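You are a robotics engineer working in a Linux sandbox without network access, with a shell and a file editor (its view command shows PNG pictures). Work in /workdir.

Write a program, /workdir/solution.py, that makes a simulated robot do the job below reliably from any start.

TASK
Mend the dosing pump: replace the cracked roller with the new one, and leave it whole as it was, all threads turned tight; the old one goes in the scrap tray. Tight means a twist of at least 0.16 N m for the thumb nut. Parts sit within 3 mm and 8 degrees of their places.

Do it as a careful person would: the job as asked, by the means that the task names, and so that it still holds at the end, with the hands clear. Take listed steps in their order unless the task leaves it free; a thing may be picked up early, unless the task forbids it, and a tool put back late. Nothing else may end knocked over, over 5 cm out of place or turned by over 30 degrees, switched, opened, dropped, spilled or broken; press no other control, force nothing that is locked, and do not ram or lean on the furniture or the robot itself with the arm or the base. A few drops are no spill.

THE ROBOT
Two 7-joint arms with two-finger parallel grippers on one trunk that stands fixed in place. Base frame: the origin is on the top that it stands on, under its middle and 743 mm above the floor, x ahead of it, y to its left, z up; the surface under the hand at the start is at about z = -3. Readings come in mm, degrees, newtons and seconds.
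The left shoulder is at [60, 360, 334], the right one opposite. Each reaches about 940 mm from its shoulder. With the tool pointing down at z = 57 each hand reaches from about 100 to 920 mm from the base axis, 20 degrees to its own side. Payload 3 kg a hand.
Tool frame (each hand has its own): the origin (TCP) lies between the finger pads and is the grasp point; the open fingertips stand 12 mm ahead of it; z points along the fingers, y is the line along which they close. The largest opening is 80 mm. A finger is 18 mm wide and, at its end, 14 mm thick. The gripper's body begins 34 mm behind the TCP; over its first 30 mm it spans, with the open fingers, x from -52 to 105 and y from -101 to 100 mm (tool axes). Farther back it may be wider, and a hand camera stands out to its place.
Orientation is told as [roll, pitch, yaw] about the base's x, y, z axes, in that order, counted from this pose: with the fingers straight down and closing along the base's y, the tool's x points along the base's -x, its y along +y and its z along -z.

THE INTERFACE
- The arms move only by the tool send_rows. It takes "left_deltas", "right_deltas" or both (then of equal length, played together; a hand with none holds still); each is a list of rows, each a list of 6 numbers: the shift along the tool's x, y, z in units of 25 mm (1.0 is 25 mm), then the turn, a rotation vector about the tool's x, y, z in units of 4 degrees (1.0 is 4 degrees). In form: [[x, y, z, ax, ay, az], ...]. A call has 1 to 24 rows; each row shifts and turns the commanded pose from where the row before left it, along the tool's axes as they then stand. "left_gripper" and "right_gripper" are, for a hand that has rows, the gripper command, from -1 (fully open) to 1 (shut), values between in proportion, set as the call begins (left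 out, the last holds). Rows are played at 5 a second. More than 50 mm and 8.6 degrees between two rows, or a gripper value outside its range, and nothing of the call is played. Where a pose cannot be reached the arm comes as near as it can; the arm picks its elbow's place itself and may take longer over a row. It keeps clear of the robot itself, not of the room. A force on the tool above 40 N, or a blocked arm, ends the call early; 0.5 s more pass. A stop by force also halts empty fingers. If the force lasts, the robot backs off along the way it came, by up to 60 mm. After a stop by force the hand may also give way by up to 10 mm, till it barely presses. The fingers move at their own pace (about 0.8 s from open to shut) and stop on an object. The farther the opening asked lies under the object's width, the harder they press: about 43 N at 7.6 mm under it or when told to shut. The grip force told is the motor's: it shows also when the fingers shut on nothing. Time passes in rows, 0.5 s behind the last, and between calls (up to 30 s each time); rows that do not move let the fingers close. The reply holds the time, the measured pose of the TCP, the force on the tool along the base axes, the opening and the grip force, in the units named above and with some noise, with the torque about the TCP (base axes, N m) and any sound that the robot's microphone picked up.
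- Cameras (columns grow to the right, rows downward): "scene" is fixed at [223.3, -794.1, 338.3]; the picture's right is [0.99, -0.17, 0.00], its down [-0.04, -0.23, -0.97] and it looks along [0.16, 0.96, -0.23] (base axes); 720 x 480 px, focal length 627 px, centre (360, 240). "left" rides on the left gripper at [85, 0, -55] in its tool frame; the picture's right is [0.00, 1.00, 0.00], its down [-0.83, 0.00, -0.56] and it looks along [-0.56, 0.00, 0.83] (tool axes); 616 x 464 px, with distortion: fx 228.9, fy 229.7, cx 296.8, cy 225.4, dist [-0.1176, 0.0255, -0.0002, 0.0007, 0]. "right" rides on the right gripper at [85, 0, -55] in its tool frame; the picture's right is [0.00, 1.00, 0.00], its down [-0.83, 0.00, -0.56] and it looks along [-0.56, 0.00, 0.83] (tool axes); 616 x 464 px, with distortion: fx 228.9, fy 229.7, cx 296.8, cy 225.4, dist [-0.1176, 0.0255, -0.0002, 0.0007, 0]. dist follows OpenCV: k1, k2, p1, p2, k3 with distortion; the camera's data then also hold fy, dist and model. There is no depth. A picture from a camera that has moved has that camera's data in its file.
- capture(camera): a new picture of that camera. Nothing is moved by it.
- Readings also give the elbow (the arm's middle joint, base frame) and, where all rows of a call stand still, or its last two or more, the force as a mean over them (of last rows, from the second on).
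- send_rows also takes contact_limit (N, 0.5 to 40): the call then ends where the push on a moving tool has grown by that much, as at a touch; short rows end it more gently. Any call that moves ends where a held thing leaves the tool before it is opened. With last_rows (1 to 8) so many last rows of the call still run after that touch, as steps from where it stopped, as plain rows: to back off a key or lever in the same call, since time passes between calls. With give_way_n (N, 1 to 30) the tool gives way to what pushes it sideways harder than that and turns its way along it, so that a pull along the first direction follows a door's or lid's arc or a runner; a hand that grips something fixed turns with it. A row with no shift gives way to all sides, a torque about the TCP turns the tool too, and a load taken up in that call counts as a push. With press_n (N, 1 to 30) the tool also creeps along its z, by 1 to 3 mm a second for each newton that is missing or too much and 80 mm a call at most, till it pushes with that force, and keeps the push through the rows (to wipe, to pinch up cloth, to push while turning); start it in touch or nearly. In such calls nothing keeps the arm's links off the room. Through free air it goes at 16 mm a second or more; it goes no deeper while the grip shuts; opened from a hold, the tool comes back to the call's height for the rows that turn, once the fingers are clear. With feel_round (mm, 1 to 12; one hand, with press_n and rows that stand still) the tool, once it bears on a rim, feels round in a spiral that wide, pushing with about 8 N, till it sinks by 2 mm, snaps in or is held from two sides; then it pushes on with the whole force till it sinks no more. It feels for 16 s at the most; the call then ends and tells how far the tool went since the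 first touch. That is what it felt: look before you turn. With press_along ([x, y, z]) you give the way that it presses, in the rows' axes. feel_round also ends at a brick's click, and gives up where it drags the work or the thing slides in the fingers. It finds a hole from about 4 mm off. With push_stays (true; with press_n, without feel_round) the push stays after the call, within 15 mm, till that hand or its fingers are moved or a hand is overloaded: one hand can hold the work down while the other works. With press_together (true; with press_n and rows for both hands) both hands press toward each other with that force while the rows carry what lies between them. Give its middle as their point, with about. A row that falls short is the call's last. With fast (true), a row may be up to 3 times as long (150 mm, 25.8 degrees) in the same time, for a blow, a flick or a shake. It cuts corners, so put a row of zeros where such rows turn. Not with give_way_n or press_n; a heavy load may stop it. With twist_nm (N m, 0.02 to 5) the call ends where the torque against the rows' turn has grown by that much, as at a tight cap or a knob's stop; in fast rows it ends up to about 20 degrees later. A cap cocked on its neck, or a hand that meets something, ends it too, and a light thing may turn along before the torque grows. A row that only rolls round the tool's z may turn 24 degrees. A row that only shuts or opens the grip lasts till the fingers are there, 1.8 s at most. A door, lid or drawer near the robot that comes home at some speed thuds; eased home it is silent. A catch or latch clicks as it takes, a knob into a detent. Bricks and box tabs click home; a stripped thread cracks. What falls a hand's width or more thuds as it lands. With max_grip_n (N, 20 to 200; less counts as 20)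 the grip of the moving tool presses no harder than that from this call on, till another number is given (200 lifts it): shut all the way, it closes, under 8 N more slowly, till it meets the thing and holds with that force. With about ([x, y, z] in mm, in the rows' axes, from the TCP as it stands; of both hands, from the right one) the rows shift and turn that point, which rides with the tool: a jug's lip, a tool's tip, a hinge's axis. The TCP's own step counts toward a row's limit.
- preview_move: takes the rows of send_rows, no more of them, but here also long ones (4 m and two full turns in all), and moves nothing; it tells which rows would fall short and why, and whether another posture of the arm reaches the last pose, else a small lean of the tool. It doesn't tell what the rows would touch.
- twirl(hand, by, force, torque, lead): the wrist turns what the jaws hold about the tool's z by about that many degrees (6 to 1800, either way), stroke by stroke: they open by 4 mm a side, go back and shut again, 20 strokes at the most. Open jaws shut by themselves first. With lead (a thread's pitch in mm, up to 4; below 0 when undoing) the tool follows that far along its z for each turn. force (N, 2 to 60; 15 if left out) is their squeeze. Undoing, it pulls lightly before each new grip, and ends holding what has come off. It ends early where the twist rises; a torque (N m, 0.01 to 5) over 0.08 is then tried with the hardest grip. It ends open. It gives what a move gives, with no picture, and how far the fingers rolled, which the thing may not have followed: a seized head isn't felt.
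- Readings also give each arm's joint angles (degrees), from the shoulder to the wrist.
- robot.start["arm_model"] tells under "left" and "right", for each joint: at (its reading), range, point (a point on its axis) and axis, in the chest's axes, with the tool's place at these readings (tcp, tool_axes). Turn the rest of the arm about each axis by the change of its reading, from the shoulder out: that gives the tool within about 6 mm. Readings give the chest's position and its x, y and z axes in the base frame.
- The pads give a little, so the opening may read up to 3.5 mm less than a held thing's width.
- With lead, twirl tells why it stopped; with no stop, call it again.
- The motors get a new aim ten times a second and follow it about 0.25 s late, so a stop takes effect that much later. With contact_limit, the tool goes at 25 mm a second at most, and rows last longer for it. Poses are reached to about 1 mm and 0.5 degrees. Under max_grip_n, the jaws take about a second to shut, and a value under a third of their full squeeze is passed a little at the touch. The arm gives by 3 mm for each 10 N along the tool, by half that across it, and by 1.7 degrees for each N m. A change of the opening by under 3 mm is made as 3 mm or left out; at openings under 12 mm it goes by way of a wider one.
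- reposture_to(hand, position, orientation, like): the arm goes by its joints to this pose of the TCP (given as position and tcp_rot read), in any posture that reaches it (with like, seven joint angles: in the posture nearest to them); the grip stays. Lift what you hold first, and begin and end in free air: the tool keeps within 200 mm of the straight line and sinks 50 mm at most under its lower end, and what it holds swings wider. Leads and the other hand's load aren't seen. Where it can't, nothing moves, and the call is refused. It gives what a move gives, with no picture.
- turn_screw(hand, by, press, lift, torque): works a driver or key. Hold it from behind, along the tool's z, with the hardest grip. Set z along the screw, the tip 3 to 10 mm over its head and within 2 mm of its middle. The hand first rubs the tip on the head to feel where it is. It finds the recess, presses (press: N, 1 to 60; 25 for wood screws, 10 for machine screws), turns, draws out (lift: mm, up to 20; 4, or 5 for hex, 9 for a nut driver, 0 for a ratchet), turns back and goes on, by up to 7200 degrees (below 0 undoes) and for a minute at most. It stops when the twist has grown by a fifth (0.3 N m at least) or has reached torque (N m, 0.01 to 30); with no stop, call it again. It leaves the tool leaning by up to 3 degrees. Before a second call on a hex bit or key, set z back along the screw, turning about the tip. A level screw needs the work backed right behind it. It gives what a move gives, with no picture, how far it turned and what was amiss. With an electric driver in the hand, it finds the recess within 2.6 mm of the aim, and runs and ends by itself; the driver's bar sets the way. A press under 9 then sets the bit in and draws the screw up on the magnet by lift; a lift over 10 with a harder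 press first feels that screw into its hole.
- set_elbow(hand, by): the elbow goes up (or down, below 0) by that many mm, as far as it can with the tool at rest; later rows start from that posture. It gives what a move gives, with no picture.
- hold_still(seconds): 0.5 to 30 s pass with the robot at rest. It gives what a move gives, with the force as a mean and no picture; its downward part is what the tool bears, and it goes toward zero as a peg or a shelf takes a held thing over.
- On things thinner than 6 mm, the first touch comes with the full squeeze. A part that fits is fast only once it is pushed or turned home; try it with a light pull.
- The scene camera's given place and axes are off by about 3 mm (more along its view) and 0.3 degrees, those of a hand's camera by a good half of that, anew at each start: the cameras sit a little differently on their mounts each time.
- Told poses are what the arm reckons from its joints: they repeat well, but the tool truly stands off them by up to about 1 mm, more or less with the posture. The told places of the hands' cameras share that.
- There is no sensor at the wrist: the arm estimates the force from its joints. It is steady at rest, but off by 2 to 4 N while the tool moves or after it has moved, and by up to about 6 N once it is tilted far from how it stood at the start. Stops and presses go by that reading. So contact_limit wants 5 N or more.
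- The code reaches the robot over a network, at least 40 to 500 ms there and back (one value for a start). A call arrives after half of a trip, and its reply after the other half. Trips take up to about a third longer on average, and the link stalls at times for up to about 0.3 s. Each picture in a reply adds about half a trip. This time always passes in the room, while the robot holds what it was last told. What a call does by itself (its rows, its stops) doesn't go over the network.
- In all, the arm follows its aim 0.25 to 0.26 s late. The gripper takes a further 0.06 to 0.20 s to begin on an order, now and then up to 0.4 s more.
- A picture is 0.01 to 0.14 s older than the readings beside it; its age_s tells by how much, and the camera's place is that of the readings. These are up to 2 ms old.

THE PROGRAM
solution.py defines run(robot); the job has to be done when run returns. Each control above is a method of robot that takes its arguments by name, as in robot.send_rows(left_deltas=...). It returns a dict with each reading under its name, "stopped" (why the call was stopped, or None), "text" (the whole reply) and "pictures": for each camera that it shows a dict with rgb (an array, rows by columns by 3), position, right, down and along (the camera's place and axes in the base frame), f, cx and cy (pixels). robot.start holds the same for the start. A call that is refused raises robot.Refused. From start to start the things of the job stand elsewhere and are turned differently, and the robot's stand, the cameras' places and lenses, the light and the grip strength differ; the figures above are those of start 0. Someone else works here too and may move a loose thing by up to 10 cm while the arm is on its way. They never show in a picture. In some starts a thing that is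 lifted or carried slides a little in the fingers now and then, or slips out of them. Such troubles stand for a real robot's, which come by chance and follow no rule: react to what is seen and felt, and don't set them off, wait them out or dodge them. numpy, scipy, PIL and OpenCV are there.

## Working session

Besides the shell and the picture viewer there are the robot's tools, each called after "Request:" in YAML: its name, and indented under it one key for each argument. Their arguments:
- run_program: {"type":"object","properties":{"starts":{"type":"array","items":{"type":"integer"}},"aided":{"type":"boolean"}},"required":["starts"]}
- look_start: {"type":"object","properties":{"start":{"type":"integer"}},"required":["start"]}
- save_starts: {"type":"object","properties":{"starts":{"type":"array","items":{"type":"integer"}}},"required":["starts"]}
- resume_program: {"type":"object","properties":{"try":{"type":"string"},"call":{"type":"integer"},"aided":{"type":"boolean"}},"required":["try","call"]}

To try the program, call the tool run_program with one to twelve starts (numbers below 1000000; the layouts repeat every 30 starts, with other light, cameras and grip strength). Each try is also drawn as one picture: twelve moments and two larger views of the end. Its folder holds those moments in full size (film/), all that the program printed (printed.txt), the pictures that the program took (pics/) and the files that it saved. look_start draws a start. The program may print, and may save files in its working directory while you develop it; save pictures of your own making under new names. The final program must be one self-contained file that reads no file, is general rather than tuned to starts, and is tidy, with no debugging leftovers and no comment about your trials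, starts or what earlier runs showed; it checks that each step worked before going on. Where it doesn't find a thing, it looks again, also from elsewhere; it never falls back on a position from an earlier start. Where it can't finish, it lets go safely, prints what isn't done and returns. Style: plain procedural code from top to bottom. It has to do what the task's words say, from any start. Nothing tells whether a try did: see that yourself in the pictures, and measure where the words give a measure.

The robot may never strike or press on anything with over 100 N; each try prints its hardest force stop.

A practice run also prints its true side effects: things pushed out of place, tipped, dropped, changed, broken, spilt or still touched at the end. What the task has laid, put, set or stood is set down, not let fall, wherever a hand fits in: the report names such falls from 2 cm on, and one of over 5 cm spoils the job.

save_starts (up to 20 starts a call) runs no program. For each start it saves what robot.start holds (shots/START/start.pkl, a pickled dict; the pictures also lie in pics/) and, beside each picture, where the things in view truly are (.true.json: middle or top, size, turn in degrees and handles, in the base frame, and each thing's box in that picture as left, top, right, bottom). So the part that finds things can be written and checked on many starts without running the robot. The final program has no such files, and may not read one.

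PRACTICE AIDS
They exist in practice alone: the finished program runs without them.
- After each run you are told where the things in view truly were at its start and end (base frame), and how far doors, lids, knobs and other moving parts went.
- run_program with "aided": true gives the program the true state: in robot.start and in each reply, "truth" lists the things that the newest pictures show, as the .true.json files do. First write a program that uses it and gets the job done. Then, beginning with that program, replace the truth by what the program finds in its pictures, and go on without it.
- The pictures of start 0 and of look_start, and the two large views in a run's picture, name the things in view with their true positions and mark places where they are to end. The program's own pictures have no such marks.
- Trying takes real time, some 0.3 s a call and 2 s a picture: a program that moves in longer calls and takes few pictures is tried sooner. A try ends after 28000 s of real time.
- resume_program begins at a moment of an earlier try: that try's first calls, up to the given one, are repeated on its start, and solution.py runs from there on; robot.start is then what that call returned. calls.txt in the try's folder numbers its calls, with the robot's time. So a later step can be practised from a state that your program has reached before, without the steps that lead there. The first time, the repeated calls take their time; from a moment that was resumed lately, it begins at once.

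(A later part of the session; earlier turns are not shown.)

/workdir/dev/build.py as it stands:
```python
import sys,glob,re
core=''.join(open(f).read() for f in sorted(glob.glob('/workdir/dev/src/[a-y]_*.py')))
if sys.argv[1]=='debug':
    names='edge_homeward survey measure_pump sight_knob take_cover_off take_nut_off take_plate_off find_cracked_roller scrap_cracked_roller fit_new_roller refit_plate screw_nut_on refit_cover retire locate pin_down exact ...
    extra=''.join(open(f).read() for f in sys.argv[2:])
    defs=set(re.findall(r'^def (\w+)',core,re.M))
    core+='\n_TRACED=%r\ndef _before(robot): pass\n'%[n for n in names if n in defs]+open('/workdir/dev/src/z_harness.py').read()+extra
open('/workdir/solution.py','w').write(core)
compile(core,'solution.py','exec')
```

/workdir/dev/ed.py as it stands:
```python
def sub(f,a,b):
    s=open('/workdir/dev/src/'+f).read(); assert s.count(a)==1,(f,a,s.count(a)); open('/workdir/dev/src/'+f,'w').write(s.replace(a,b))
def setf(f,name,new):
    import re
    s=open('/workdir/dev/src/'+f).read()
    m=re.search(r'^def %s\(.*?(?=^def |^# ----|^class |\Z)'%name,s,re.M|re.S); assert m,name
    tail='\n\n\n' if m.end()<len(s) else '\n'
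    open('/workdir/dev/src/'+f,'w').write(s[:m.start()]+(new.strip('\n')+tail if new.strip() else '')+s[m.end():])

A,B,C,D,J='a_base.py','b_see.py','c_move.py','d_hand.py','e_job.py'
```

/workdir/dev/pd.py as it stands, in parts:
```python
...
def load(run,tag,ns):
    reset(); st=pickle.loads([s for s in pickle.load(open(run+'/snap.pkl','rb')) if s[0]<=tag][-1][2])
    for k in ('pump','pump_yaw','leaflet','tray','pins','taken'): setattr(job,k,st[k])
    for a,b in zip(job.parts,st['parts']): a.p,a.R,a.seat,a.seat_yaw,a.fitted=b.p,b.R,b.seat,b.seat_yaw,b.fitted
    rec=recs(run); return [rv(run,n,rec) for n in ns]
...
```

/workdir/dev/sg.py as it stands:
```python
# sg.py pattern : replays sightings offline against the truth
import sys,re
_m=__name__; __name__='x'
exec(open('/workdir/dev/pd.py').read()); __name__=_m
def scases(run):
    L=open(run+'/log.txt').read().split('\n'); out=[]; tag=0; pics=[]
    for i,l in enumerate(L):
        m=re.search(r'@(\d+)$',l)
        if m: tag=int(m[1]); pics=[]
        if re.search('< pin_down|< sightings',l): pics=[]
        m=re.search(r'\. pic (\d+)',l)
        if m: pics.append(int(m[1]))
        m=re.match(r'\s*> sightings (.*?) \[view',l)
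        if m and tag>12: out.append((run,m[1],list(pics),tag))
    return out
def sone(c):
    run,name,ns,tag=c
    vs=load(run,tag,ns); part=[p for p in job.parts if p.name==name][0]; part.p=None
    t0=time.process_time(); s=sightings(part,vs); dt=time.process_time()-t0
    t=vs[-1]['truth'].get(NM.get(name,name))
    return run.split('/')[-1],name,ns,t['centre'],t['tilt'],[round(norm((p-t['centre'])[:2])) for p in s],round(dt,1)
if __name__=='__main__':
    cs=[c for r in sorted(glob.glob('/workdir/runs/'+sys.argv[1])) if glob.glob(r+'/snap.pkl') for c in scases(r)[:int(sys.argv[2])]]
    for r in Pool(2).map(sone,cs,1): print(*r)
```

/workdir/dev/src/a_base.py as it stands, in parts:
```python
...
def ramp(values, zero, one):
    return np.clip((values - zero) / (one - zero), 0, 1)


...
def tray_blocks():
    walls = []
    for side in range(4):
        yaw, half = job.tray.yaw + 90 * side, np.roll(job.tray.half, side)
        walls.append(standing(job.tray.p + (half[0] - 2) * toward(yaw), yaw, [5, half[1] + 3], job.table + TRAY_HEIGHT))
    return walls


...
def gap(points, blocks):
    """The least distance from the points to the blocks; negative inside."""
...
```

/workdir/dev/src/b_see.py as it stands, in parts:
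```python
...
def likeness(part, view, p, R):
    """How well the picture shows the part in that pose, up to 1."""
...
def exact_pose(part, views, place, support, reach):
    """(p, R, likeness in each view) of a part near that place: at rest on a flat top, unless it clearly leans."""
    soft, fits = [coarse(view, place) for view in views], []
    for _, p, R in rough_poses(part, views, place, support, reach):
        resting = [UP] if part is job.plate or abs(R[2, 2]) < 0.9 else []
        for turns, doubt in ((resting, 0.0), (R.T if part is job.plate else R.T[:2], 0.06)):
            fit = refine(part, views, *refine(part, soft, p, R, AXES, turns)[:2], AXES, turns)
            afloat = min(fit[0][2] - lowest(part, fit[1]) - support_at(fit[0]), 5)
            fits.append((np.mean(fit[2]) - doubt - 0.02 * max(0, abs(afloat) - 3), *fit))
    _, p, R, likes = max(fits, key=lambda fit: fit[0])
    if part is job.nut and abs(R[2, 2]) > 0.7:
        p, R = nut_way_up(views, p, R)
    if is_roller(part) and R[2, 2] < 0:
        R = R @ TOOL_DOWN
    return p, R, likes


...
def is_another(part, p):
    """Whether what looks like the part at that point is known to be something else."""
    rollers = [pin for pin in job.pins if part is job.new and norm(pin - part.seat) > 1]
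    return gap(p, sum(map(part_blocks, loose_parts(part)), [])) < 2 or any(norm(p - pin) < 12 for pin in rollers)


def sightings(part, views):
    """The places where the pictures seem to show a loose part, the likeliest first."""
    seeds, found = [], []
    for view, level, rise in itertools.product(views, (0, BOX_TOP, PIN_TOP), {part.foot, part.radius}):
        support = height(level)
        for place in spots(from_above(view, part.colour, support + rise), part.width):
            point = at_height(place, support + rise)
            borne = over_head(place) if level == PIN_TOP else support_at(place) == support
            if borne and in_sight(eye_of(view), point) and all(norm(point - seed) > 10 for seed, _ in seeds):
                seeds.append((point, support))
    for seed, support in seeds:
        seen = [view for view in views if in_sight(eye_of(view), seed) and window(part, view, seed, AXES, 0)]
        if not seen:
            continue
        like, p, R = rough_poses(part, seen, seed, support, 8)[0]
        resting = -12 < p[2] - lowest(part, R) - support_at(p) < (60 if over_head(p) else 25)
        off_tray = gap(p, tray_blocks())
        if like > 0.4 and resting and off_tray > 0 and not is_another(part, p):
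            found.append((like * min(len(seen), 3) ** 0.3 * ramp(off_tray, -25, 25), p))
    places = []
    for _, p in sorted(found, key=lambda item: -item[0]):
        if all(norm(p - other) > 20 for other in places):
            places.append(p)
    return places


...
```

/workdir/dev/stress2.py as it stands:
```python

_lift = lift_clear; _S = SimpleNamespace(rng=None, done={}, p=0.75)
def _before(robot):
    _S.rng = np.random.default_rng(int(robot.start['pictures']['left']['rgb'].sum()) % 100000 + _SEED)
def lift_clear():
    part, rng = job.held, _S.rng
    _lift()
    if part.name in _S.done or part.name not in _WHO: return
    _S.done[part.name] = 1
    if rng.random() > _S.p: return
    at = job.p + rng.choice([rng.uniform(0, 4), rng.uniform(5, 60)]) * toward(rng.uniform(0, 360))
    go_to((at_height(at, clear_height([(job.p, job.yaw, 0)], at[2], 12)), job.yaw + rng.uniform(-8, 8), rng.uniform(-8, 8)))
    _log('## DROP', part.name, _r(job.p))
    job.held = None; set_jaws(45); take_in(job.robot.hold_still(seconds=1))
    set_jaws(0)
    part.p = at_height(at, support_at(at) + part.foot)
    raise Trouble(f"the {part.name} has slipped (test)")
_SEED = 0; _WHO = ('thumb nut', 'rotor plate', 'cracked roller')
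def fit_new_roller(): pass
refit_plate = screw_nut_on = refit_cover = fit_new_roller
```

```bash
cat /tmp/bash_jobs.1000/8ac2d553a7e3/stdout
```

```text
526
cover true 69
036_start100 10 11 0 [0.19 0.33 0.05] [0.29 0.34 0.06] 381
s/032_start3 56 1 0 [0.61 0.48 0.33] [0.62 0.55 0.31] 177
s/032_start3 62 1 0 [0.62 0.48 0.35] [0.62 0.55 0.32] 177
/032_start20 57 1 0 [0.65 0.53 0.56] [0.68 0.57 0.49] 177
/034_start52 96 1 0 [0.71 0.54 0.53] [0.77 0.59 0.58] 126
/034_start52 101 1 0 [0.68 0.55 0.55] [0.75 0.59 0.58] 124
false 11
/034_start67 11 51 0 [0.32 0.18 0.26] [0.32 0.18 0.26] 397
038_start114 65 50 0 [0.   0.17 0.18] [-0.02  0.28  0.23] 64
038_start117 58 49 0 [0.12 0.12 0.16] [0.08 0.19 0.25] 65
/035_start32 136 291 90 [0.21 0.13 0.17] [0.2  0.18 0.14] 217
/034_start52 85 55 0 [0.08 0.08 0.06] [0.11 0.09 0.09] 109
rotor plate true 103
041_start104 43 4 156 [0.62 0.56 0.65] [0.62 0.56 0.65] 189
040_start100 30 4 0 [0.61 0.72 0.63] [0.61 0.72 0.63] 201
036_start110 59 5 0 [0.37 0.63 0.55] [0.37 0.72 0.65] 370
036_start110 53 5 0 [0.4  0.64 0.62] [0.4  0.72 0.67] 369
036_start110 62 7 0 [0.49 0.59 0.62] [0.64 0.69 0.67] 368
036_start110 65 5 0 [0.4  0.64 0.61] [0.4  0.72 0.67] 370
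false 20
/035_start63 70 194 0 [0.7  0.78 0.87] [0.85 0.92 0.95] 396
/035_start63 75 129 0 [0.75 0.74 0.82] [0.91 0.89 0.95] 78
041_start124 26 10 145 [0.84 0.88 0.79] [0.84 0.88 0.79] 182
/034_start32 28 15 180 [0.46 0.45 0.42] [0.42 0.45 0.4 ] 140
038_start119 42 39 0 [0.34 0.17 0.26] [0.37 0.24 0.36] 370
cracked roller true 119
040_start101 36 1 90 [0. 0. 0.] [0. 0. 0.] 150
040_start106 31 9 26 [0.26 0.27 0.19] [0.23 0.36 0.19] 188
036_start103 24 0 0 [0.46 0.35 0.63] [0.48 0.34 0.59] 41
040_start103 47 1 90 [0.47 0.42 0.58] [0.52 0.43 0.6 ] 40
041_start105 40 1 0 [0.52 0.63 0.62] [0.51 0.54 0.57] 223
041_start105 36 1 0 [0.55 0.63 0.65] [0.53 0.55 0.57] 213
false 69
/034_start63 33 51 12 [0.54 0.85 0.94] [0.79 0.94 0.97] 49
/034_start63 51 51 12 [0.55 0.83 0.92] [0.78 0.94 0.96] 48
/034_start63 36 51 12 [0.55 0.81 0.92] [0.79 0.93 0.96] 49
/034_start63 44 51 12 [0.54 0.83 0.94] [0.79 0.93 0.97] 48
/034_start63 48 51 12 [0.58 0.81 0.93] [0.81 0.93 0.96] 48
new roller true 103
/030_start28 27 4 0 [0. 0. 0.] [0. 0. 0.] 364
/032_start17 56 2 90 [0.57 0.63 0.92] [0.68 0.7  0.97] 231
/033_start45 27 1 18 [0.66 0.   0.79] [0.72 0.   0.81] 114
036_start105 28 1 18 [0.77 0.   0.74] [0.84 0.   0.74] 121
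/035_start63 45 1 90 [0.47 0.65 0.89] [0.6  0.75 0.96] 107
038_start122 31 0 90 [0.62 0.67 0.91] [0.73 0.76 0.96] 648
false 32
/035_start56 57 332 0 [0.85 0.85 0.88] [0.93 0.93 0.95] 60
/034_start56 39 44 49 [0.89 0.92 0.92] [0.89 0.92 0.92] 95
/030_start28 117 609 0 [0.6  0.58 0.59] [0.6  0.58 0.59] 145
/030_start28 33 592 0 [0.58 0.58 0.58] [0.58 0.58 0.58] 123
/030_start28 54 593 0 [0.56 0.59 0.57] [0.56 0.59 0.57] 124
```

```bash
cd /workdir/dev && cat > /tmp/t14.py <<'E'
import pickle,numpy as np
res=pickle.load(open('/tmp/t13.pkl','rb'))+pickle.load(open('/tmp/t12.pkl','rb'))
S={'cover':0.4,'thumb nut':0.52,'rotor plate':0.5,'cracked roller':0.4,'new roller':0.6}
for r in res:
    s=S[r[1]]; ok=lambda l:np.median(l)>=s and l[-1]>=0.7*s
    if ok(r[5])!=ok((r[5]+r[6])/2): print(r[0],r[1],r[2],round(r[3]),*r[4:])
E
python /tmp/t14.py
```

```text
041_start123 thumb nut 35 0 90 [0.58 0.41 0.45] [0.71 0.47 0.69] 1
041_start123 thumb nut 55 1 90 [0.58 0.42 0.48] [0.7  0.49 0.7 ] 1
```

```bash
cd /workdir/dev && cat > /tmp/p73.py <<'E'
exec(open('ed.py').read())
sub(B,'''    _, p, R, likes = max(fits, key=lambda fit: fit[0])
''','''    _, p, R, likes = max(fits, key=lambda fit: fit[0])
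    likes = np.mean([likes, [likeness(part, view, p, R) for view in soft]], 0)
''')
sub(B,'''        off_tray = gap(p, tray_blocks())
        if like > 0.4 and resting and off_tray > 0 and not is_another(part, p):
            found.append((like * min(len(seen), 3) ** 0.3 * ramp(off_tray, -25, 25), p))
''','''        if like > 0.4 and resting and not is_another(part, p):
            found.append((like * min(len(seen), 3) ** 0.3 * ramp(gap(p, tray_blocks()), -40, 20), p))
''')
E
python /tmp/p73.py; python sg.py '041_start12[35]' 4;  python sg.py '040_start10[245]' 3; python build.py debug stress2.py
```

```text
041_start123 thumb nut [19, 20, 21] [267.0, -142.0, 12.0] 90 [2, 80, 151, 128, 114, 98, 43] 1.8
041_start123 thumb nut [31, 32, 33, 34] [267.0, -142.0, 12.0] 90 [1, 84, 148, 103, 109, 78, 129, 44] 2.3
041_start123 thumb nut [47, 48, 49, 50, 51] [267.0, -142.0, 12.0] 90 [1, 75, 150, 94, 127, 56, 36] 4.0
041_start123 thumb nut [61, 62, 63, 64] [267.0, -142.0, 12.0] 90 [1, 81, 148, 94, 118, 131] 2.2
041_start125 rotor plate [22, 23, 24] [289.0, -23.0, 51.0] 177 [4] 2.2
041_start125 cracked roller [38, 39, 40] [315.0, -198.0, 6.0] 90 [1, 117] 1.0
041_start125 cracked roller [44, 45, 46, 47] [315.0, -198.0, 6.0] 90 [3] 1.0
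041_start125 cracked roller [48, 49, 50, 51, 52] [315.0, -198.0, 6.0] 90 [3] 1.4
040_start102 thumb nut [20, 21, 22] [172.0, 115.0, 2.0] 0 [247, 335, 282, 293, 362] 2.0
040_start102 thumb nut [32, 33, 34, 35] [172.0, 115.0, 2.0] 0 [5, 242, 361, 277, 336, 282] 2.8
040_start102 thumb nut [45, 46, 47, 48, 49] [172.0, 115.0, 2.0] 0 [2, 245, 359, 281, 301, 338] 3.6
040_start104 thumb nut [19, 20, 21] [343.0, -1.0, 100.0] 0 [1, 235, 237, 334, 309, 330, 284, 298] 1.9
040_start104 thumb nut [31, 32, 33, 34] [343.0, -1.0, 100.0] 0 [5, 229, 334, 236, 329, 260, 298, 291] 2.4
040_start104 thumb nut [44, 45, 46, 47, 48] [343.0, -1.0, 100.0] 0 [1, 230, 333, 239, 334] 2.8
040_start105 thumb nut [19, 20, 21] [317.0, 59.0, 98.0] 0 [1, 230, 297, 247, 324, 330, 251, 285] 1.9
040_start105 thumb nut [31, 32, 33, 34] [317.0, 59.0, 98.0] 0 [239, 237, 328, 324] 2.9
040_start105 thumb nut [44, 45, 46, 47, 48] [317.0, 59.0, 98.0] 0 [4, 240, 236, 332, 326] 3.4
```

Request:
run_program:
  starts: [123,125,126,127,128,129]
  aided: true

```text
start 123: the program ran to its end; ended at 481 s after 251 calls; force stops 0; side effects: none; picture: runs/042_start123/film.png
truly, at the start (base frame, mm): new roller middle [371.0, 185.0, 8.0], turned 39.0 degrees; pump roller middle [332.0, 37.0, 62.0], turned -97.0 degrees; pump roller middle [336.0, 70.0, 62.0], turned -97.0 degrees; rotor plate middle [320.0, 55.0, 81.0], turned -97.0 degrees; thumb nut middle [324.0, 55.0, 95.0], turned -97.0 degrees; pump cover middle [324.0, 55.0, 87.0], turned -97.0 degrees; cracked roller middle [305.0, 57.0, 62.0], turned -97.0 degrees; scrap top [292.0, -223.0, 1.0], turned -100.0 degrees; leaflet middle [584.0, 52.0, 141.0], turned -113.0 degrees; scrap tray middle [292.0, -223.0, 11.0],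 turned -100.0 degrees
truly, at the end (base frame, mm): new roller middle [371.0, 185.0, 8.0], turned 39.0 degrees; pump roller middle [332.0, 38.0, 62.0], turned -97.0 degrees; pump roller middle [336.0, 70.0, 62.0], turned -97.0 degrees; rotor plate middle [416.0, -5.0, 5.0], turned 115.0 degrees; thumb nut middle [339.0, -55.0, 5.0], turned 143.0 degrees; pump cover middle [382.0, 355.0, 37.0], turned -127.0 degrees; cracked roller middle [292.0, -224.0, 12.0], turned -105.0 degrees; scrap top [292.0, -223.0, 1.0], turned -100.0 degrees; scrap tray middle [292.0, -223.0, 11.0], turned -100.0 degrees; leaflet middle [584.0, 52.0, 141.0], turned -113.0 degrees
Trying again: the thumb nut has slipped (test).
Trying again: the rotor plate has slipped (test).
Trying again: the cracked roller has slipped (test).
The pump is mended.
clock 481.2 cpu 30

start 125: the program ran to its end; ended at 585 s after 239 calls; force stops 0; side effects: none; picture: runs/042_start125/film.png
truly, at the start (base frame, mm): new roller middle [328.0, 138.0, 7.0], turned -149.0 degrees; pump roller middle [330.0, 26.0, 57.0], turned -96.0 degrees; rotor plate middle [315.0, 13.0, 75.0], turned -96.0 degrees; thumb nut middle [320.0, 12.0, 88.0], turned -96.0 degrees; pump cover middle [320.0, 12.0, 81.0], turned -96.0 degrees; cracked roller middle [302.0, 14.0, 57.0], turned -96.0 degrees; leaflet middle [533.0, -97.0, 130.0], turned -100.0 degrees
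truly, at the end (base frame, mm): new roller middle [328.0, 138.0, 7.0], turned -149.0 degrees; pump roller middle [327.0, -4.0, 57.0], turned -96.0 degrees; pump roller middle [330.0, 26.0, 57.0], turned -96.0 degrees; rotor plate middle [192.0, -136.0, 4.0], turned -77.0 degrees; thumb nut middle [217.0, -54.0, 4.0], turned 75.0 degrees; pump cover middle [419.0, 282.0, 34.0], turned -126.0 degrees; cracked roller middle [296.0, -269.0, 10.0], turned 88.0 degrees; scrap top [289.0, -267.0, 1.0], turned -99.0 degrees; scrap tray middle [289.0, -267.0, 10.0], turned -99.0 degrees; leaflet middle [533.0, -97.0, 130.0], turned -100.0 degrees
Trying again: the rotor plate has slipped (test).
Trying again: the cracked roller has slipped (test).
The pump is mended.
clock 584.7 cpu 25

start 126: the program ran to its end; ended at 492 s after 261 calls; force stops 0; side effects: none; picture: runs/042_start126/film.png
truly, at the start (base frame, mm): new roller middle [274.0, 348.0, 3.0], turned -98.0 degrees; pump roller middle [339.0, 89.0, 53.0], turned -97.0 degrees; pump roller middle [342.0, 119.0, 53.0], turned -97.0 degrees; rotor plate middle [327.0, 105.0, 71.0], turned -97.0 degrees; thumb nut middle [332.0, 105.0, 84.0], turned -97.0 degrees; pump cover middle [332.0, 105.0, 77.0], turned -97.0 degrees; cracked roller middle [314.0, 107.0, 53.0], turned -97.0 degrees; scrap top [298.0, -173.0, -4.0], turned -100.0 degrees; leaflet middle [544.0, -25.0, 127.0], turned -111.0 degrees; scrap tray middle [298.0, -173.0, 6.0], turned -100.0 degrees
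truly, at the end (base frame, mm): new roller middle [274.0, 348.0, 3.0], turned -98.0 degrees; pump roller middle [339.0, 89.0, 53.0], turned -97.0 degrees; pump roller middle [342.0, 119.0, 53.0], turned -97.0 degrees; rotor plate middle [281.0, -21.0, 0.0], turned -27.0 degrees; thumb nut middle [232.0, 33.0, 0.0], turned 165.0 degrees; pump cover middle [420.0, -300.0, 30.0], turned -67.0 degrees; cracked roller middle [298.0, -171.0, 6.0], turned -91.0 degrees; scrap top [298.0, -173.0, -4.0], turned -100.0 degrees; scrap tray middle [298.0, -173.0, 6.0], turned -100.0 degrees; leaflet middle [544.0, -25.0, 127.0], turned -111.0 degrees
Trying again: the rotor plate has slipped (test).
Trying again: the cracked roller has slipped (test).
The pump is mended.
clock 491.9 cpu 26

start 127: the program ran to its end; ended at 444 s after 220 calls; force stops 0; side effects: none; picture: runs/042_start127/film.png
truly, at the start (base frame, mm): new roller middle [236.0, 335.0, 5.0], turned -149.0 degrees; pump roller middle [292.0, 48.0, 55.0], turned -85.0 degrees; pump roller middle [290.0, 79.0, 55.0], turned -85.0 degrees; rotor plate middle [278.0, 62.0, 73.0], turned -85.0 degrees; thumb nut middle [282.0, 62.0, 86.0], turned -85.0 degrees; pump cover middle [282.0, 62.0, 79.0], turned -85.0 degrees; cracked roller middle [264.0, 61.0, 55.0], turned -85.0 degrees; scrap top [307.0, -217.0, -2.0], turned -88.0 degrees; leaflet middle [550.0, 40.0, 132.0], turned -65.0 degrees; scrap tray middle [307.0, -217.0, 8.0], turned -88.0 degrees
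truly, at the end (base frame, mm): new roller middle [236.0, 335.0, 5.0], turned -149.0 degrees; pump roller middle [292.0, 48.0, 55.0], turned -85.0 degrees; pump roller middle [289.0, 79.0, 55.0], turned -85.0 degrees; rotor plate middle [196.0, 203.0, 2.0], turned -147.0 degrees; thumb nut middle [435.0, -12.0, 1.0], turned -127.0 degrees; pump cover middle [438.0, -124.0, 32.0], turned -55.0 degrees; cracked roller middle [303.0, -216.0, 9.0], turned -57.0 degrees; scrap top [307.0, -217.0, -2.0], turned -88.0 degrees; scrap tray middle [307.0, -217.0, 8.0], turned -88.0 degrees; leaflet middle [550.0, 40.0, 132.0], turned -65.0 degrees
Trying again: the thumb nut has slipped (test).
Trying again: the rotor plate has slipped (test).
The pump is mended.
clock 443.5 cpu 25

start 128: the program ran to its end; ended at 497 s after 248 calls; force stops 0; side effects: none; picture: runs/042_start128/film.png
truly, at the start (base frame, mm): new roller middle [459.0, 396.0, 5.0], turned 101.0 degrees; pump roller middle [336.0, 95.0, 57.0], turned -92.0 degrees; pump roller middle [337.0, 126.0, 57.0], turned -92.0 degrees; rotor plate middle [323.0, 111.0, 74.0], turned -92.0 degrees; thumb nut middle [328.0, 111.0, 88.0], turned -92.0 degrees; pump cover middle [328.0, 111.0, 81.0], turned -92.0 degrees; cracked roller middle [309.0, 112.0, 57.0], turned -92.0 degrees; scrap top [317.0, -169.0, -1.0], turned -95.0 degrees; leaflet middle [567.0, 134.0, 128.0], turned -86.0 degrees
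truly, at the end (base frame, mm): new roller middle [459.0, 396.0, 5.0], turned 101.0 degrees; pump roller middle [336.0, 95.0, 57.0], turned -92.0 degrees; pump roller middle [337.0, 126.0, 57.0], turned -92.0 degrees; rotor plate middle [358.0, 265.0, 2.0], turned -150.0 degrees; thumb nut middle [201.0, 98.0, 2.0], turned -105.0 degrees; pump cover middle [193.0, -68.0, 33.0], turned -92.0 degrees; cracked roller middle [318.0, -168.0, 9.0], turned -87.0 degrees; scrap top [317.0, -169.0, -1.0], turned -95.0 degrees; scrap tray middle [317.0, -169.0, 8.0], turned -95.0 degrees; leaflet middle [567.0, 134.0, 128.0], turned -86.0 degrees
Trying again: the rotor plate has slipped (test).
Trying again: the cracked roller has slipped (test).
The pump is mended.
clock 497.3 cpu 22

start 129: the program ran to its end; ended at 477 s after 234 calls; force stops 0; side effects: none; picture: runs/042_start129/film.png
truly, at the start (base frame, mm): new roller middle [462.0, -72.0, 3.0], turned 106.0 degrees; pump roller middle [383.0, 56.0, 55.0], turned -93.0 degrees; pump roller middle [385.0, 88.0, 55.0], turned -93.0 degrees; rotor plate middle [370.0, 73.0, 73.0], turned -93.0 degrees; thumb nut middle [375.0, 73.0, 86.0], turned -93.0 degrees; pump cover middle [375.0, 73.0, 79.0], turned -93.0 degrees; cracked roller middle [357.0, 74.0, 55.0], turned -93.0 degrees; scrap top [359.0, -207.0, -4.0], turned -96.0 degrees; leaflet middle [651.0, -73.0, 118.0], turned -103.0 degrees; scrap tray middle [359.0, -207.0, 5.0], turned -96.0 degrees
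truly, at the end (base frame, mm): 
Trying again: the thumb nut has slipped (test).
Trying again: the rotor plate has slipped (test).
The pump is mended.
clock 476.9 cpu 27
```

```bash
cd /workdir/dev && cp -r src src_bak6 && python build.py final && cd .. && awk 'length>120{print FILENAME": "FNR": "length}' solution.py; wc solution.py; python -m pyflakes solution.py 2>&1 | head; python - <<'E'
import re,ast
s=open('/workdir/solution.py').read()
t=ast.parse(s)
for n in t.body:
    names=[n.name] if isinstance(n,(ast.FunctionDef,ast.ClassDef)) else [x.id for tt in n.targets for x in ast.walk(tt) if isinstance(x,ast.Name)] if isinstance(n,ast.Assign) else []
    for k in names:
        if len(re.findall(r'\b'+k+r'\b',s))<2 and k!='run': print('unused',k)
print([l for l in s.split('\n') if re.search(r'truth|open\(|pickle|_log|imwrite',l)])
E
tail -c 300 solution.py | cat -A | tail -5
```

```text
 1680  9037 71276 solution.py
python3.13: No module named pyflakes
[]
             ("putting the cover back", refit_cover)]$
    while steps and carry_out(steps[0][1]):$
        steps.pop(0)$
    retire()$
    print("Not done: " + ", ".join(task for task, _ in steps) + "." if steps else "The pump is mended.")$
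```

Request:
run_program:
  starts: [210,211,212,213,214,215,216,217,218,219]
  aided: false

```text
start 210: the program ran to its end; ended at 873 s after 380 calls; force stops 0; side effects: none; picture: runs/043_start210/film.png
truly, at the start (base frame, mm): new roller middle [164.0, 63.0, 8.0], turned -17.0 degrees; pump roller middle [370.0, 84.0, 61.0], turned -94.0 degrees; pump roller middle [373.0, 116.0, 61.0], turned -94.0 degrees; rotor plate middle [358.0, 101.0, 79.0], turned -94.0 degrees; thumb nut middle [362.0, 101.0, 93.0], turned -94.0 degrees; pump cover middle [362.0, 101.0, 86.0], turned -94.0 degrees; cracked roller middle [344.0, 102.0, 61.0], turned -94.0 degrees; scrap top [341.0, -178.0, 1.0], turned -97.0 degrees; leaflet middle [631.0, 137.0, 132.0], turned -78.0 degrees; scrap tray middle [341.0, -178.0, 10.0], turned -97.0 degrees
truly, at the end (base frame, mm): new roller middle [344.0, 102.0, 61.0], turned -19.0 degrees; pump roller middle [370.0, 84.0, 61.0], turned -94.0 degrees; pump roller middle [373.0, 116.0, 61.0], turned -94.0 degrees; rotor plate middle [358.0, 101.0, 79.0], turned -94.0 degrees; thumb nut middle [362.0, 101.0, 93.0], turned -6.0 degrees; pump cover middle [362.0, 101.0, 86.0], turned -94.0 degrees; cracked roller middle [342.0, -179.0, 12.0], turned -90.0 degrees; scrap top [341.0, -178.0, 1.0], turned -97.0 degrees; leaflet middle [631.0, 137.0, 132.0], turned -78.0 degrees; scrap tray middle [341.0, -178.0, 10.0], turned -97.0 degrees
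The pump is mended.

start 211: the program ran to its end; ended at 959 s after 434 calls; force stops 0; side effects: none; picture: runs/043_start211/film.png
truly, at the start (base frame, mm): new roller middle [257.0, 141.0, 6.0], turned 3.0 degrees; pump roller middle [375.0, 74.0, 56.0], turned -92.0 degrees; pump roller middle [376.0, 104.0, 56.0], turned -92.0 degrees; rotor plate middle [362.0, 90.0, 74.0], turned -92.0 degrees; thumb nut middle [367.0, 89.0, 86.0], turned -92.0 degrees; pump cover middle [367.0, 89.0, 80.0], turned -92.0 degrees; cracked roller middle [349.0, 90.0, 56.0], turned -92.0 degrees; scrap top [356.0, -190.0, -1.0], turned -95.0 degrees; leaflet middle [670.0, 35.0, 119.0], turned -102.0 degrees; scrap tray middle [356.0, -190.0, 9.0], turned -95.0 degrees
truly, at the end (base frame, mm): new roller middle [349.0, 90.0, 56.0], turned 1.0 degrees; pump roller middle [375.0, 74.0, 56.0], turned -92.0 degrees; pump roller middle [376.0, 104.0, 56.0], turned -92.0 degrees; rotor plate middle [363.0, 90.0, 74.0], turned -92.0 degrees; thumb nut middle [367.0, 89.0, 86.0], turned 64.0 degrees; pump cover middle [367.0, 89.0, 80.0], turned -92.0 degrees; cracked roller middle [357.0, -190.0, 9.0], turned -74.0 degrees; scrap top [356.0, -190.0, -1.0], turned -95.0 degrees; leaflet middle [670.0, 35.0, 119.0], turned -102.0 degrees; scrap tray middle [356.0, -190.0, 9.0], turned -95.0 degrees
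Trying again: the cover has slipped out of the fingers.
Trying again: the thumb nut has slipped out of the fingers.
The pump is mended.

start 212: the program ran to its end; ended at 984 s after 415 calls; force stops 0; side effects: none; picture: runs/043_start212/film.png
truly, at the start (base frame, mm): new roller middle [392.0, 70.0, 4.0], turned -98.0 degrees; pump roller middle [316.0, 9.0, 55.0], turned -95.0 degrees; pump roller middle [319.0, 40.0, 55.0], turned -95.0 degrees; rotor plate middle [304.0, 26.0, 73.0], turned -95.0 degrees; thumb nut middle [309.0, 25.0, 86.0], turned -95.0 degrees; pump cover middle [309.0, 25.0, 79.0], turned -95.0 degrees; cracked roller middle [291.0, 27.0, 55.0], turned -95.0 degrees; scrap top [282.0, -253.0, -2.0], turned -98.0 degrees; leaflet middle [549.0, 52.0, 121.0], turned -84.0 degrees; scrap tray middle [282.0, -253.0, 8.0], turned -98.0 degrees
truly, at the end (base frame, mm): new roller middle [291.0, 27.0, 55.0], turned -11.0 degrees; pump roller middle [316.0, 9.0, 55.0], turned -95.0 degrees; pump roller middle [319.0, 40.0, 55.0], turned -95.0 degrees; rotor plate middle [305.0, 26.0, 73.0], turned -96.0 degrees; thumb nut middle [309.0, 25.0, 86.0], turned 114.0 degrees; pump cover middle [309.0, 25.0, 79.0], turned -95.0 degrees; cracked roller middle [281.0, -253.0, 9.0], turned -91.0 degrees; scrap top [282.0, -253.0, -2.0], turned -98.0 degrees; leaflet middle [549.0, 52.0, 121.0], turned -84.0 degrees; scrap tray middle [282.0, -253.0, 8.0], turned -98.0 degrees
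The pump is mended.

start 213: the program ran to its end; ended at 714 s after 350 calls; force stops 0; side effects: none; picture: runs/043_start213/film.png
truly, at the start (base frame, mm): new roller middle [371.0, 185.0, 8.0], turned 39.0 degrees; pump roller middle [332.0, 37.0, 62.0], turned -97.0 degrees; pump roller middle [336.0, 70.0, 62.0], turned -97.0 degrees; rotor plate middle [320.0, 55.0, 81.0], turned -97.0 degrees; thumb nut middle [324.0, 55.0, 95.0], turned -97.0 degrees; pump cover middle [324.0, 55.0, 87.0], turned -97.0 degrees; cracked roller middle [305.0, 57.0, 62.0], turned -97.0 degrees; leaflet middle [584.0, 52.0, 141.0], turned -113.0 degrees
truly, at the end (base frame, mm): new roller middle [306.0, 57.0, 62.0], turned 15.0 degrees; pump roller middle [332.0, 37.0, 62.0], turned -97.0 degrees; pump roller middle [336.0, 70.0, 62.0], turned -97.0 degrees; rotor plate middle [320.0, 55.0, 81.0], turned -97.0 degrees; thumb nut middle [324.0, 55.0, 95.0], turned 108.0 degrees; pump cover middle [324.0, 55.0, 87.0], turned -97.0 degrees; cracked roller middle [291.0, -223.0, 12.0], turned -68.0 degrees; scrap top [292.0, -223.0, 1.0], turned -100.0 degrees; leaflet middle [584.0, 52.0, 141.0], turned -113.0 degrees; scrap tray middle [292.0, -223.0, 11.0], turned -100.0 degrees
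The pump is mended.

start 214: the program ran to its end; ended at 748 s after 397 calls; force stops 0; side effects: none; picture: runs/043_start214/film.png
truly, at the start (base frame, mm): new roller middle [398.0, 304.0, 1.0], turned 160.0 degrees; pump roller middle [348.0, 49.0, 54.0], turned -88.0 degrees; pump roller middle [347.0, 81.0, 54.0], turned -88.0 degrees; rotor plate middle [334.0, 65.0, 73.0], turned -88.0 degrees; thumb nut middle [338.0, 65.0, 86.0], turned -88.0 degrees; pump cover middle [338.0, 65.0, 79.0], turned -88.0 degrees; cracked roller middle [320.0, 64.0, 54.0], turned -88.0 degrees; scrap top [347.0, -215.0, -5.0], turned -91.0 degrees; leaflet middle [627.0, 101.0, 118.0], turned -107.0 degrees; scrap tray middle [347.0, -215.0, 5.0], turned -91.0 degrees
truly, at the end (base frame, mm): new roller middle [320.0, 64.0, 54.0], turned 164.0 degrees; pump roller middle [348.0, 49.0, 54.0], turned -88.0 degrees; pump roller middle [347.0, 81.0, 54.0], turned -88.0 degrees; rotor plate middle [334.0, 65.0, 73.0], turned -88.0 degrees; thumb nut middle [338.0, 65.0, 86.0], turned 155.0 degrees; pump cover middle [338.0, 65.0, 79.0], turned -82.0 degrees; cracked roller middle [347.0, -216.0, 5.0], turned -101.0 degrees; scrap top [347.0, -215.0, -5.0], turned -91.0 degrees; leaflet middle [631.0, 101.0, 118.0], turned -106.0 degrees; scrap tray middle [347.0, -215.0, 5.0], turned -91.0 degrees
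Trying again: the cover has slipped out of the fingers.
The pump is mended.

start 215: the program ran to its end; ended at 869 s after 358 calls; force stops 0; side effects: none; picture: runs/043_start215/film.png
truly, at the start (base frame, mm): new roller middle [328.0, 138.0, 7.0], turned -149.0 degrees; pump roller middle [330.0, 26.0, 57.0], turned -96.0 degrees; rotor plate middle [315.0, 13.0, 75.0], turned -96.0 degrees; thumb nut middle [320.0, 12.0, 88.0], turned -96.0 degrees; pump cover middle [320.0, 12.0, 81.0], turned -96.0 degrees; cracked roller middle [302.0, 14.0, 57.0], turned -96.0 degrees; scrap top [289.0, -266.0, 1.0], turned -99.0 degrees; leaflet middle [533.0, -97.0, 130.0], turned -100.0 degrees; scrap tray middle [289.0, -266.0, 10.0], turned -99.0 degrees
truly, at the end (base frame, mm): new roller middle [302.0, 14.0, 57.0], turned -112.0 degrees; pump roller middle [327.0, -4.0, 57.0], turned -96.0 degrees; pump roller middle [330.0, 26.0, 57.0], turned -96.0 degrees; rotor plate middle [316.0, 13.0, 75.0], turned -96.0 degrees; thumb nut middle [320.0, 12.0, 88.0], turned 135.0 degrees; pump cover middle [320.0, 12.0, 81.0], turned -96.0 degrees; cracked roller middle [287.0, -266.0, 11.0], turned -88.0 degrees; scrap top [289.0, -266.0, 1.0], turned -99.0 degrees; leaflet middle [533.0, -97.0, 130.0], turned -100.0 degrees; scrap tray middle [289.0, -266.0, 10.0], turned -99.0 degrees
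The pump is mended.

start 216: the program ran to its end; ended at 736 s after 366 calls; force stops 1, the hardest at 40 N; side effects: none; picture: runs/043_start216/film.png
truly, at the start (base frame, mm): new roller middle [274.0, 348.0, 3.0], turned -98.0 degrees; pump roller middle [339.0, 88.0, 53.0], turned -97.0 degrees; pump roller middle [342.0, 119.0, 53.0], turned -97.0 degrees; rotor plate middle [327.0, 105.0, 71.0], turned -97.0 degrees; thumb nut middle [332.0, 105.0, 84.0], turned -97.0 degrees; pump cover middle [332.0, 105.0, 77.0], turned -97.0 degrees; cracked roller middle [314.0, 107.0, 53.0], turned -97.0 degrees; scrap top [298.0, -173.0, -4.0], turned -100.0 degrees; leaflet middle [544.0, -25.0, 127.0], turned -111.0 degrees; scrap tray middle [298.0, -173.0, 6.0], turned -100.0 degrees
truly, at the end (base frame, mm): new roller middle [314.0, 107.0, 53.0], turned -108.0 degrees; pump roller middle [339.0, 88.0, 53.0], turned -97.0 degrees; pump roller middle [342.0, 119.0, 53.0], turned -97.0 degrees; rotor plate middle [328.0, 106.0, 71.0], turned -97.0 degrees; thumb nut middle [332.0, 105.0, 84.0], turned -13.0 degrees; pump cover middle [332.0, 105.0, 77.0], turned -98.0 degrees; cracked roller middle [296.0, -175.0, 7.0], turned -88.0 degrees; scrap top [298.0, -173.0, -4.0], turned -100.0 degrees; leaflet middle [544.0, -25.0, 127.0], turned -111.0 degrees; scrap tray middle [298.0, -173.0, 6.0], turned -100.0 degrees
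The pump is mended.

start 217: the program ran to its end; ended at 886 s after 418 calls; force stops 0; side effects: none; picture: runs/043_start217/film.png
truly, at the start (base frame, mm): new roller middle [236.0, 335.0, 5.0], turned -149.0 degrees; pump roller middle [292.0, 48.0, 55.0], turned -85.0 degrees; rotor plate middle [278.0, 62.0, 73.0], turned -85.0 degrees; thumb nut middle [282.0, 62.0, 86.0], turned -85.0 degrees; pump cover middle [282.0, 62.0, 79.0], turned -85.0 degrees; cracked roller middle [264.0, 61.0, 55.0], turned -85.0 degrees; scrap top [307.0, -217.0, -2.0], turned -88.0 degrees; leaflet middle [550.0, 40.0, 132.0], turned -65.0 degrees
truly, at the end (base frame, mm): new roller middle [265.0, 61.0, 55.0], turned -141.0 degrees; pump roller middle [292.0, 48.0, 55.0], turned -85.0 degrees; pump roller middle [290.0, 79.0, 55.0], turned -85.0 degrees; rotor plate middle [278.0, 62.0, 73.0], turned -85.0 degrees; thumb nut middle [282.0, 62.0, 86.0], turned -134.0 degrees; pump cover middle [282.0, 62.0, 79.0], turned -84.0 degrees; cracked roller middle [308.0, -216.0, 9.0], turned -89.0 degrees; scrap top [307.0, -217.0, -2.0], turned -88.0 degrees; leaflet middle [550.0, 40.0, 132.0], turned -65.0 degrees; scrap tray middle [307.0, -217.0, 8.0], turned -88.0 degrees
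The pump is mended.

start 218: the program ran to its end; ended at 916 s after 483 calls; force stops 0; side effects: none; picture: runs/043_start218/film.png
truly, at the start (base frame, mm): new roller middle [459.0, 396.0, 5.0], turned 101.0 degrees; pump roller middle [336.0, 95.0, 57.0], turned -92.0 degrees; pump roller middle [337.0, 126.0, 57.0], turned -92.0 degrees; rotor plate middle [323.0, 111.0, 74.0], turned -92.0 degrees; thumb nut middle [328.0, 111.0, 88.0], turned -92.0 degrees; pump cover middle [328.0, 111.0, 81.0], turned -92.0 degrees; cracked roller middle [309.0, 112.0, 57.0], turned -92.0 degrees; scrap top [317.0, -169.0, -1.0], turned -95.0 degrees; leaflet middle [567.0, 134.0, 128.0], turned -86.0 degrees; scrap tray middle [317.0, -169.0, 8.0], turned -95.0 degrees
truly, at the end (base frame, mm): new roller middle [310.0, 112.0, 57.0], turned 24.0 degrees; pump roller middle [336.0, 95.0, 57.0], turned -93.0 degrees; pump roller middle [337.0, 126.0, 57.0], turned -92.0 degrees; rotor plate middle [323.0, 111.0, 74.0], turned -90.0 degrees; thumb nut middle [328.0, 111.0, 88.0], turned -34.0 degrees; pump cover middle [328.0, 111.0, 81.0], turned -93.0 degrees; cracked roller middle [318.0, -167.0, 9.0], turned -89.0 degrees; scrap top [317.0, -169.0, -1.0], turned -95.0 degrees; leaflet middle [567.0, 134.0, 128.0], turned -86.0 degrees; scrap tray middle [317.0, -169.0, 8.0], turned -95.0 degrees
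Trying again: the thumb nut has slipped out of the fingers.
The pump is mended.

start 219: the program ran to its end; ended at 1247 s after 678 calls; force stops 0; side effects: none; picture: runs/043_start219/film.png
truly, at the start (base frame, mm): new roller middle [462.0, -73.0, 3.0], turned 106.0 degrees; pump roller middle [385.0, 88.0, 55.0], turned -93.0 degrees; rotor plate middle [370.0, 73.0, 73.0], turned -93.0 degrees; thumb nut middle [375.0, 73.0, 86.0], turned -93.0 degrees; pump cover middle [375.0, 73.0, 79.0], turned -93.0 degrees; cracked roller middle [357.0, 74.0, 55.0], turned -93.0 degrees; scrap top [359.0, -207.0, -4.0], turned -96.0 degrees; leaflet middle [651.0, -73.0, 118.0], turned -103.0 degrees; scrap tray middle [359.0, -207.0, 5.0], turned -96.0 degrees
truly, at the end (base frame, mm): new roller middle [357.0, 74.0, 55.0], turned 104.0 degrees; pump roller middle [383.0, 56.0, 55.0], turned -93.0 degrees; pump roller middle [385.0, 88.0, 55.0], turned -93.0 degrees; rotor plate middle [371.0, 73.0, 73.0], turned -93.0 degrees; thumb nut middle [375.0, 73.0, 86.0], turned 97.0 degrees; pump cover middle [375.0, 73.0, 79.0], turned -91.0 degrees; cracked roller middle [361.0, -208.0, 5.0], turned 180.0 degrees; scrap top [359.0, -207.0, -4.0], turned -96.0 degrees; leaflet middle [651.0, -73.0, 118.0], turned -103.0 degrees; scrap tray middle [359.0, -207.0, 5.0], turned -96.0 degrees
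Trying again: the cover has slipped out of the fingers.
Trying again: the cracked roller has slipped out of the fingers.
Trying again: there is no room to grip the cracked roller.
Trying again: the cracked roller doesn't stay where it was seen.
The pump is mended.
```

```bash
cd /workdir/runs && ls 043_start216; head -5 043_start216/calls.txt | cut -c1-300; grep -n -i -E "force|stop" 043_start216/calls.txt | grep -v "changed by as much" | cut -c1-260 | head -20
```

```text
calls.txt
film
film.png
pics
printed.txt
solution.py
1 1.3 s send_rows
2 4.3 s send_rows
3 6.2 s send_rows
4 7.0 s send_rows
5 9.4 s send_rows
```

View /workdir/runs/043_start214/film.png

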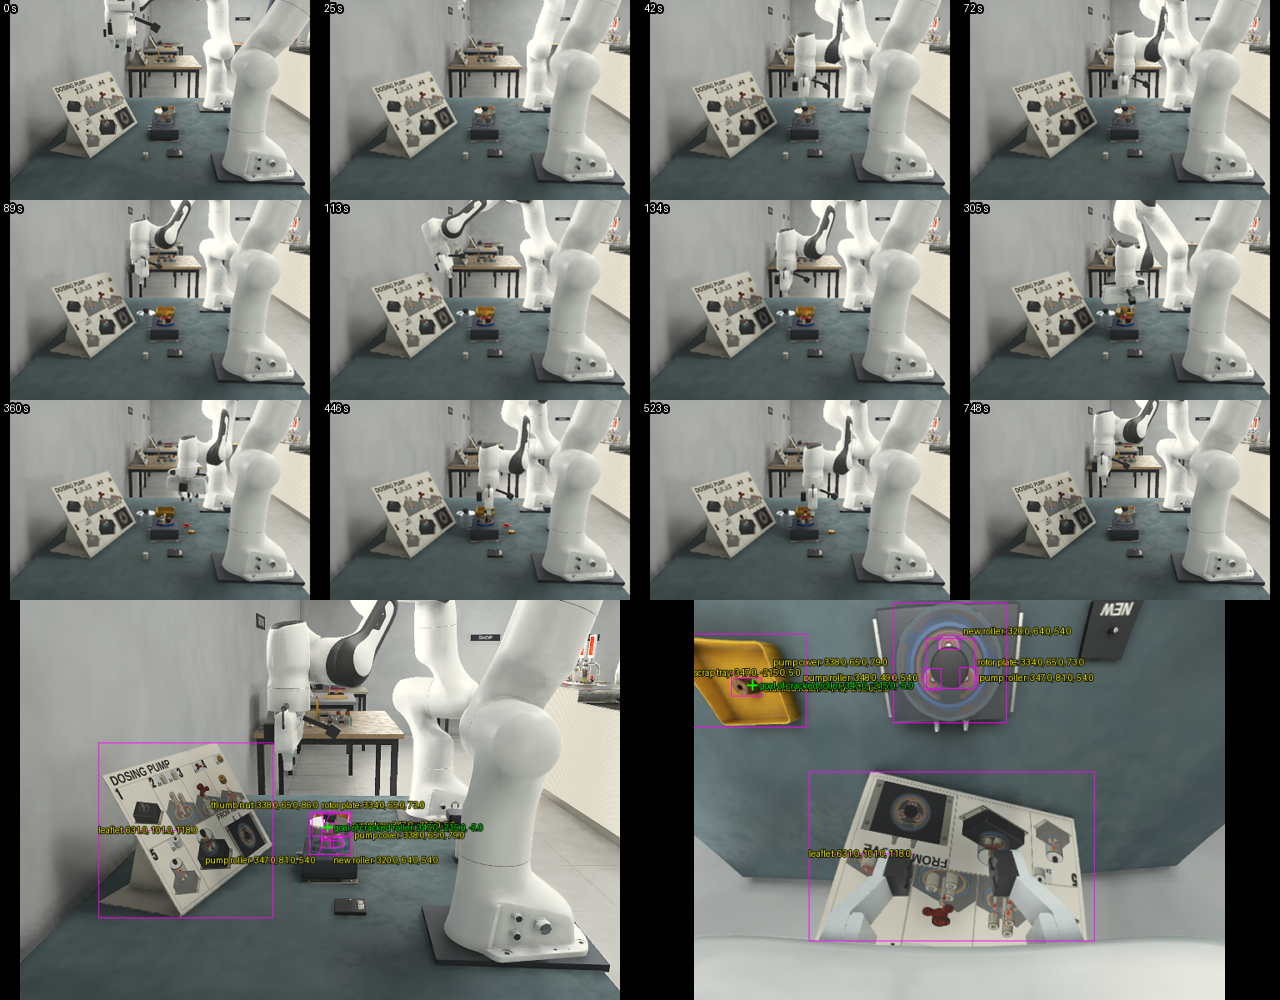

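```bash
cd /workdir/dev && cp ../solution.py final_v1.py && python build.py debug
```

```text
(no output)
```

Request:
run_program:
  starts: [214,216,219]
  aided: true

```text
start 214: the program ran to its end; ended at 778 s after 418 calls; force stops 0; side effects: none; picture: runs/044_start214/film.png
truly, at the start (base frame, mm): new roller middle [398.0, 304.0, 1.0], turned 160.0 degrees; pump roller middle [348.0, 49.0, 54.0], turned -88.0 degrees; pump roller middle [347.0, 81.0, 54.0], turned -88.0 degrees; rotor plate middle [334.0, 65.0, 73.0], turned -88.0 degrees; thumb nut middle [338.0, 65.0, 86.0], turned -88.0 degrees; pump cover middle [338.0, 65.0, 79.0], turned -88.0 degrees; cracked roller middle [320.0, 64.0, 54.0], turned -88.0 degrees; scrap top [347.0, -215.0, -5.0], turned -91.0 degrees; leaflet middle [627.0, 101.0, 118.0], turned -107.0 degrees; scrap tray middle [347.0, -215.0, 5.0], turned -91.0 degrees
truly, at the end (base frame, mm): new roller middle [320.0, 64.0, 54.0], turned 164.0 degrees; pump roller middle [348.0, 49.0, 54.0], turned -88.0 degrees; pump roller middle [347.0, 81.0, 54.0], turned -87.0 degrees; rotor plate middle [334.0, 65.0, 73.0], turned -88.0 degrees; thumb nut middle [338.0, 65.0, 86.0], turned -145.0 degrees; pump cover middle [338.0, 65.0, 79.0], turned -88.0 degrees; cracked roller middle [347.0, -214.0, 5.0], turned -91.0 degrees; scrap top [347.0, -215.0, -5.0], turned -91.0 degrees; leaflet middle [627.0, 101.0, 118.0], turned -107.0 degrees; scrap tray middle [347.0, -215.0, 5.0], turned -91.0 degrees
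The pump is mended.
clock 777.9 cpu 35

start 216: the program ran to its end; ended at 748 s after 364 calls; force stops 0; side effects: none; picture: runs/044_start216/film.png
truly, at the start (base frame, mm): new roller middle [274.0, 348.0, 3.0], turned -98.0 degrees; pump roller middle [339.0, 88.0, 53.0], turned -97.0 degrees; pump roller middle [342.0, 119.0, 53.0], turned -97.0 degrees; rotor plate middle [327.0, 105.0, 71.0], turned -97.0 degrees; thumb nut middle [332.0, 105.0, 84.0], turned -97.0 degrees; pump cover middle [332.0, 105.0, 77.0], turned -97.0 degrees; cracked roller middle [314.0, 107.0, 53.0], turned -97.0 degrees; scrap top [298.0, -173.0, -4.0], turned -100.0 degrees; leaflet middle [544.0, -25.0, 127.0], turned -111.0 degrees; scrap tray middle [298.0, -173.0, 6.0], turned -100.0 degrees
truly, at the end (base frame, mm): new roller middle [314.0, 107.0, 53.0], turned -108.0 degrees; pump roller middle [339.0, 88.0, 53.0], turned -97.0 degrees; pump roller middle [342.0, 119.0, 53.0], turned -97.0 degrees; rotor plate middle [327.0, 105.0, 71.0], turned -97.0 degrees; thumb nut middle [332.0, 105.0, 84.0], turned -12.0 degrees; pump cover middle [332.0, 105.0, 77.0], turned -96.0 degrees; cracked roller middle [295.0, -172.0, 7.0], turned -71.0 degrees; scrap top [298.0, -173.0, -4.0], turned -100.0 degrees; leaflet middle [544.0, -25.0, 127.0], turned -111.0 degrees; scrap tray middle [298.0, -173.0, 6.0], turned -100.0 degrees
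The pump is mended.
clock 747.5 cpu 28

start 219: the program ran to its end; ended at 866 s after 362 calls; force stops 0; side effects: none; picture: runs/044_start219/film.png
truly, at the start (base frame, mm): new roller middle [462.0, -73.0, 3.0], turned 106.0 degrees; pump roller middle [385.0, 88.0, 55.0], turned -93.0 degrees; rotor plate middle [370.0, 73.0, 73.0], turned -93.0 degrees; thumb nut middle [375.0, 73.0, 86.0], turned -93.0 degrees; pump cover middle [375.0, 73.0, 79.0], turned -93.0 degrees; cracked roller middle [357.0, 74.0, 55.0], turned -93.0 degrees; scrap top [359.0, -207.0, -4.0], turned -96.0 degrees; leaflet middle [651.0, -73.0, 118.0], turned -103.0 degrees; scrap tray middle [359.0, -207.0, 5.0], turned -96.0 degrees
truly, at the end (base frame, mm): new roller middle [357.0, 74.0, 55.0], turned 102.0 degrees; pump roller middle [383.0, 56.0, 55.0], turned -93.0 degrees; pump roller middle [385.0, 88.0, 55.0], turned -93.0 degrees; rotor plate middle [370.0, 73.0, 73.0], turned -93.0 degrees; thumb nut middle [375.0, 73.0, 86.0], turned 156.0 degrees; pump cover middle [375.0, 73.0, 79.0], turned -93.0 degrees; cracked roller middle [358.0, -206.0, 7.0], turned -63.0 degrees; scrap top [359.0, -207.0, -4.0], turned -96.0 degrees; leaflet middle [651.0, -73.0, 118.0], turned -103.0 degrees; scrap tray middle [359.0, -207.0, 5.0], turned -96.0 degrees
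Trying again: the thumb nut has slipped out of the fingers.
The pump is mended.
clock 865.9 cpu 31
```

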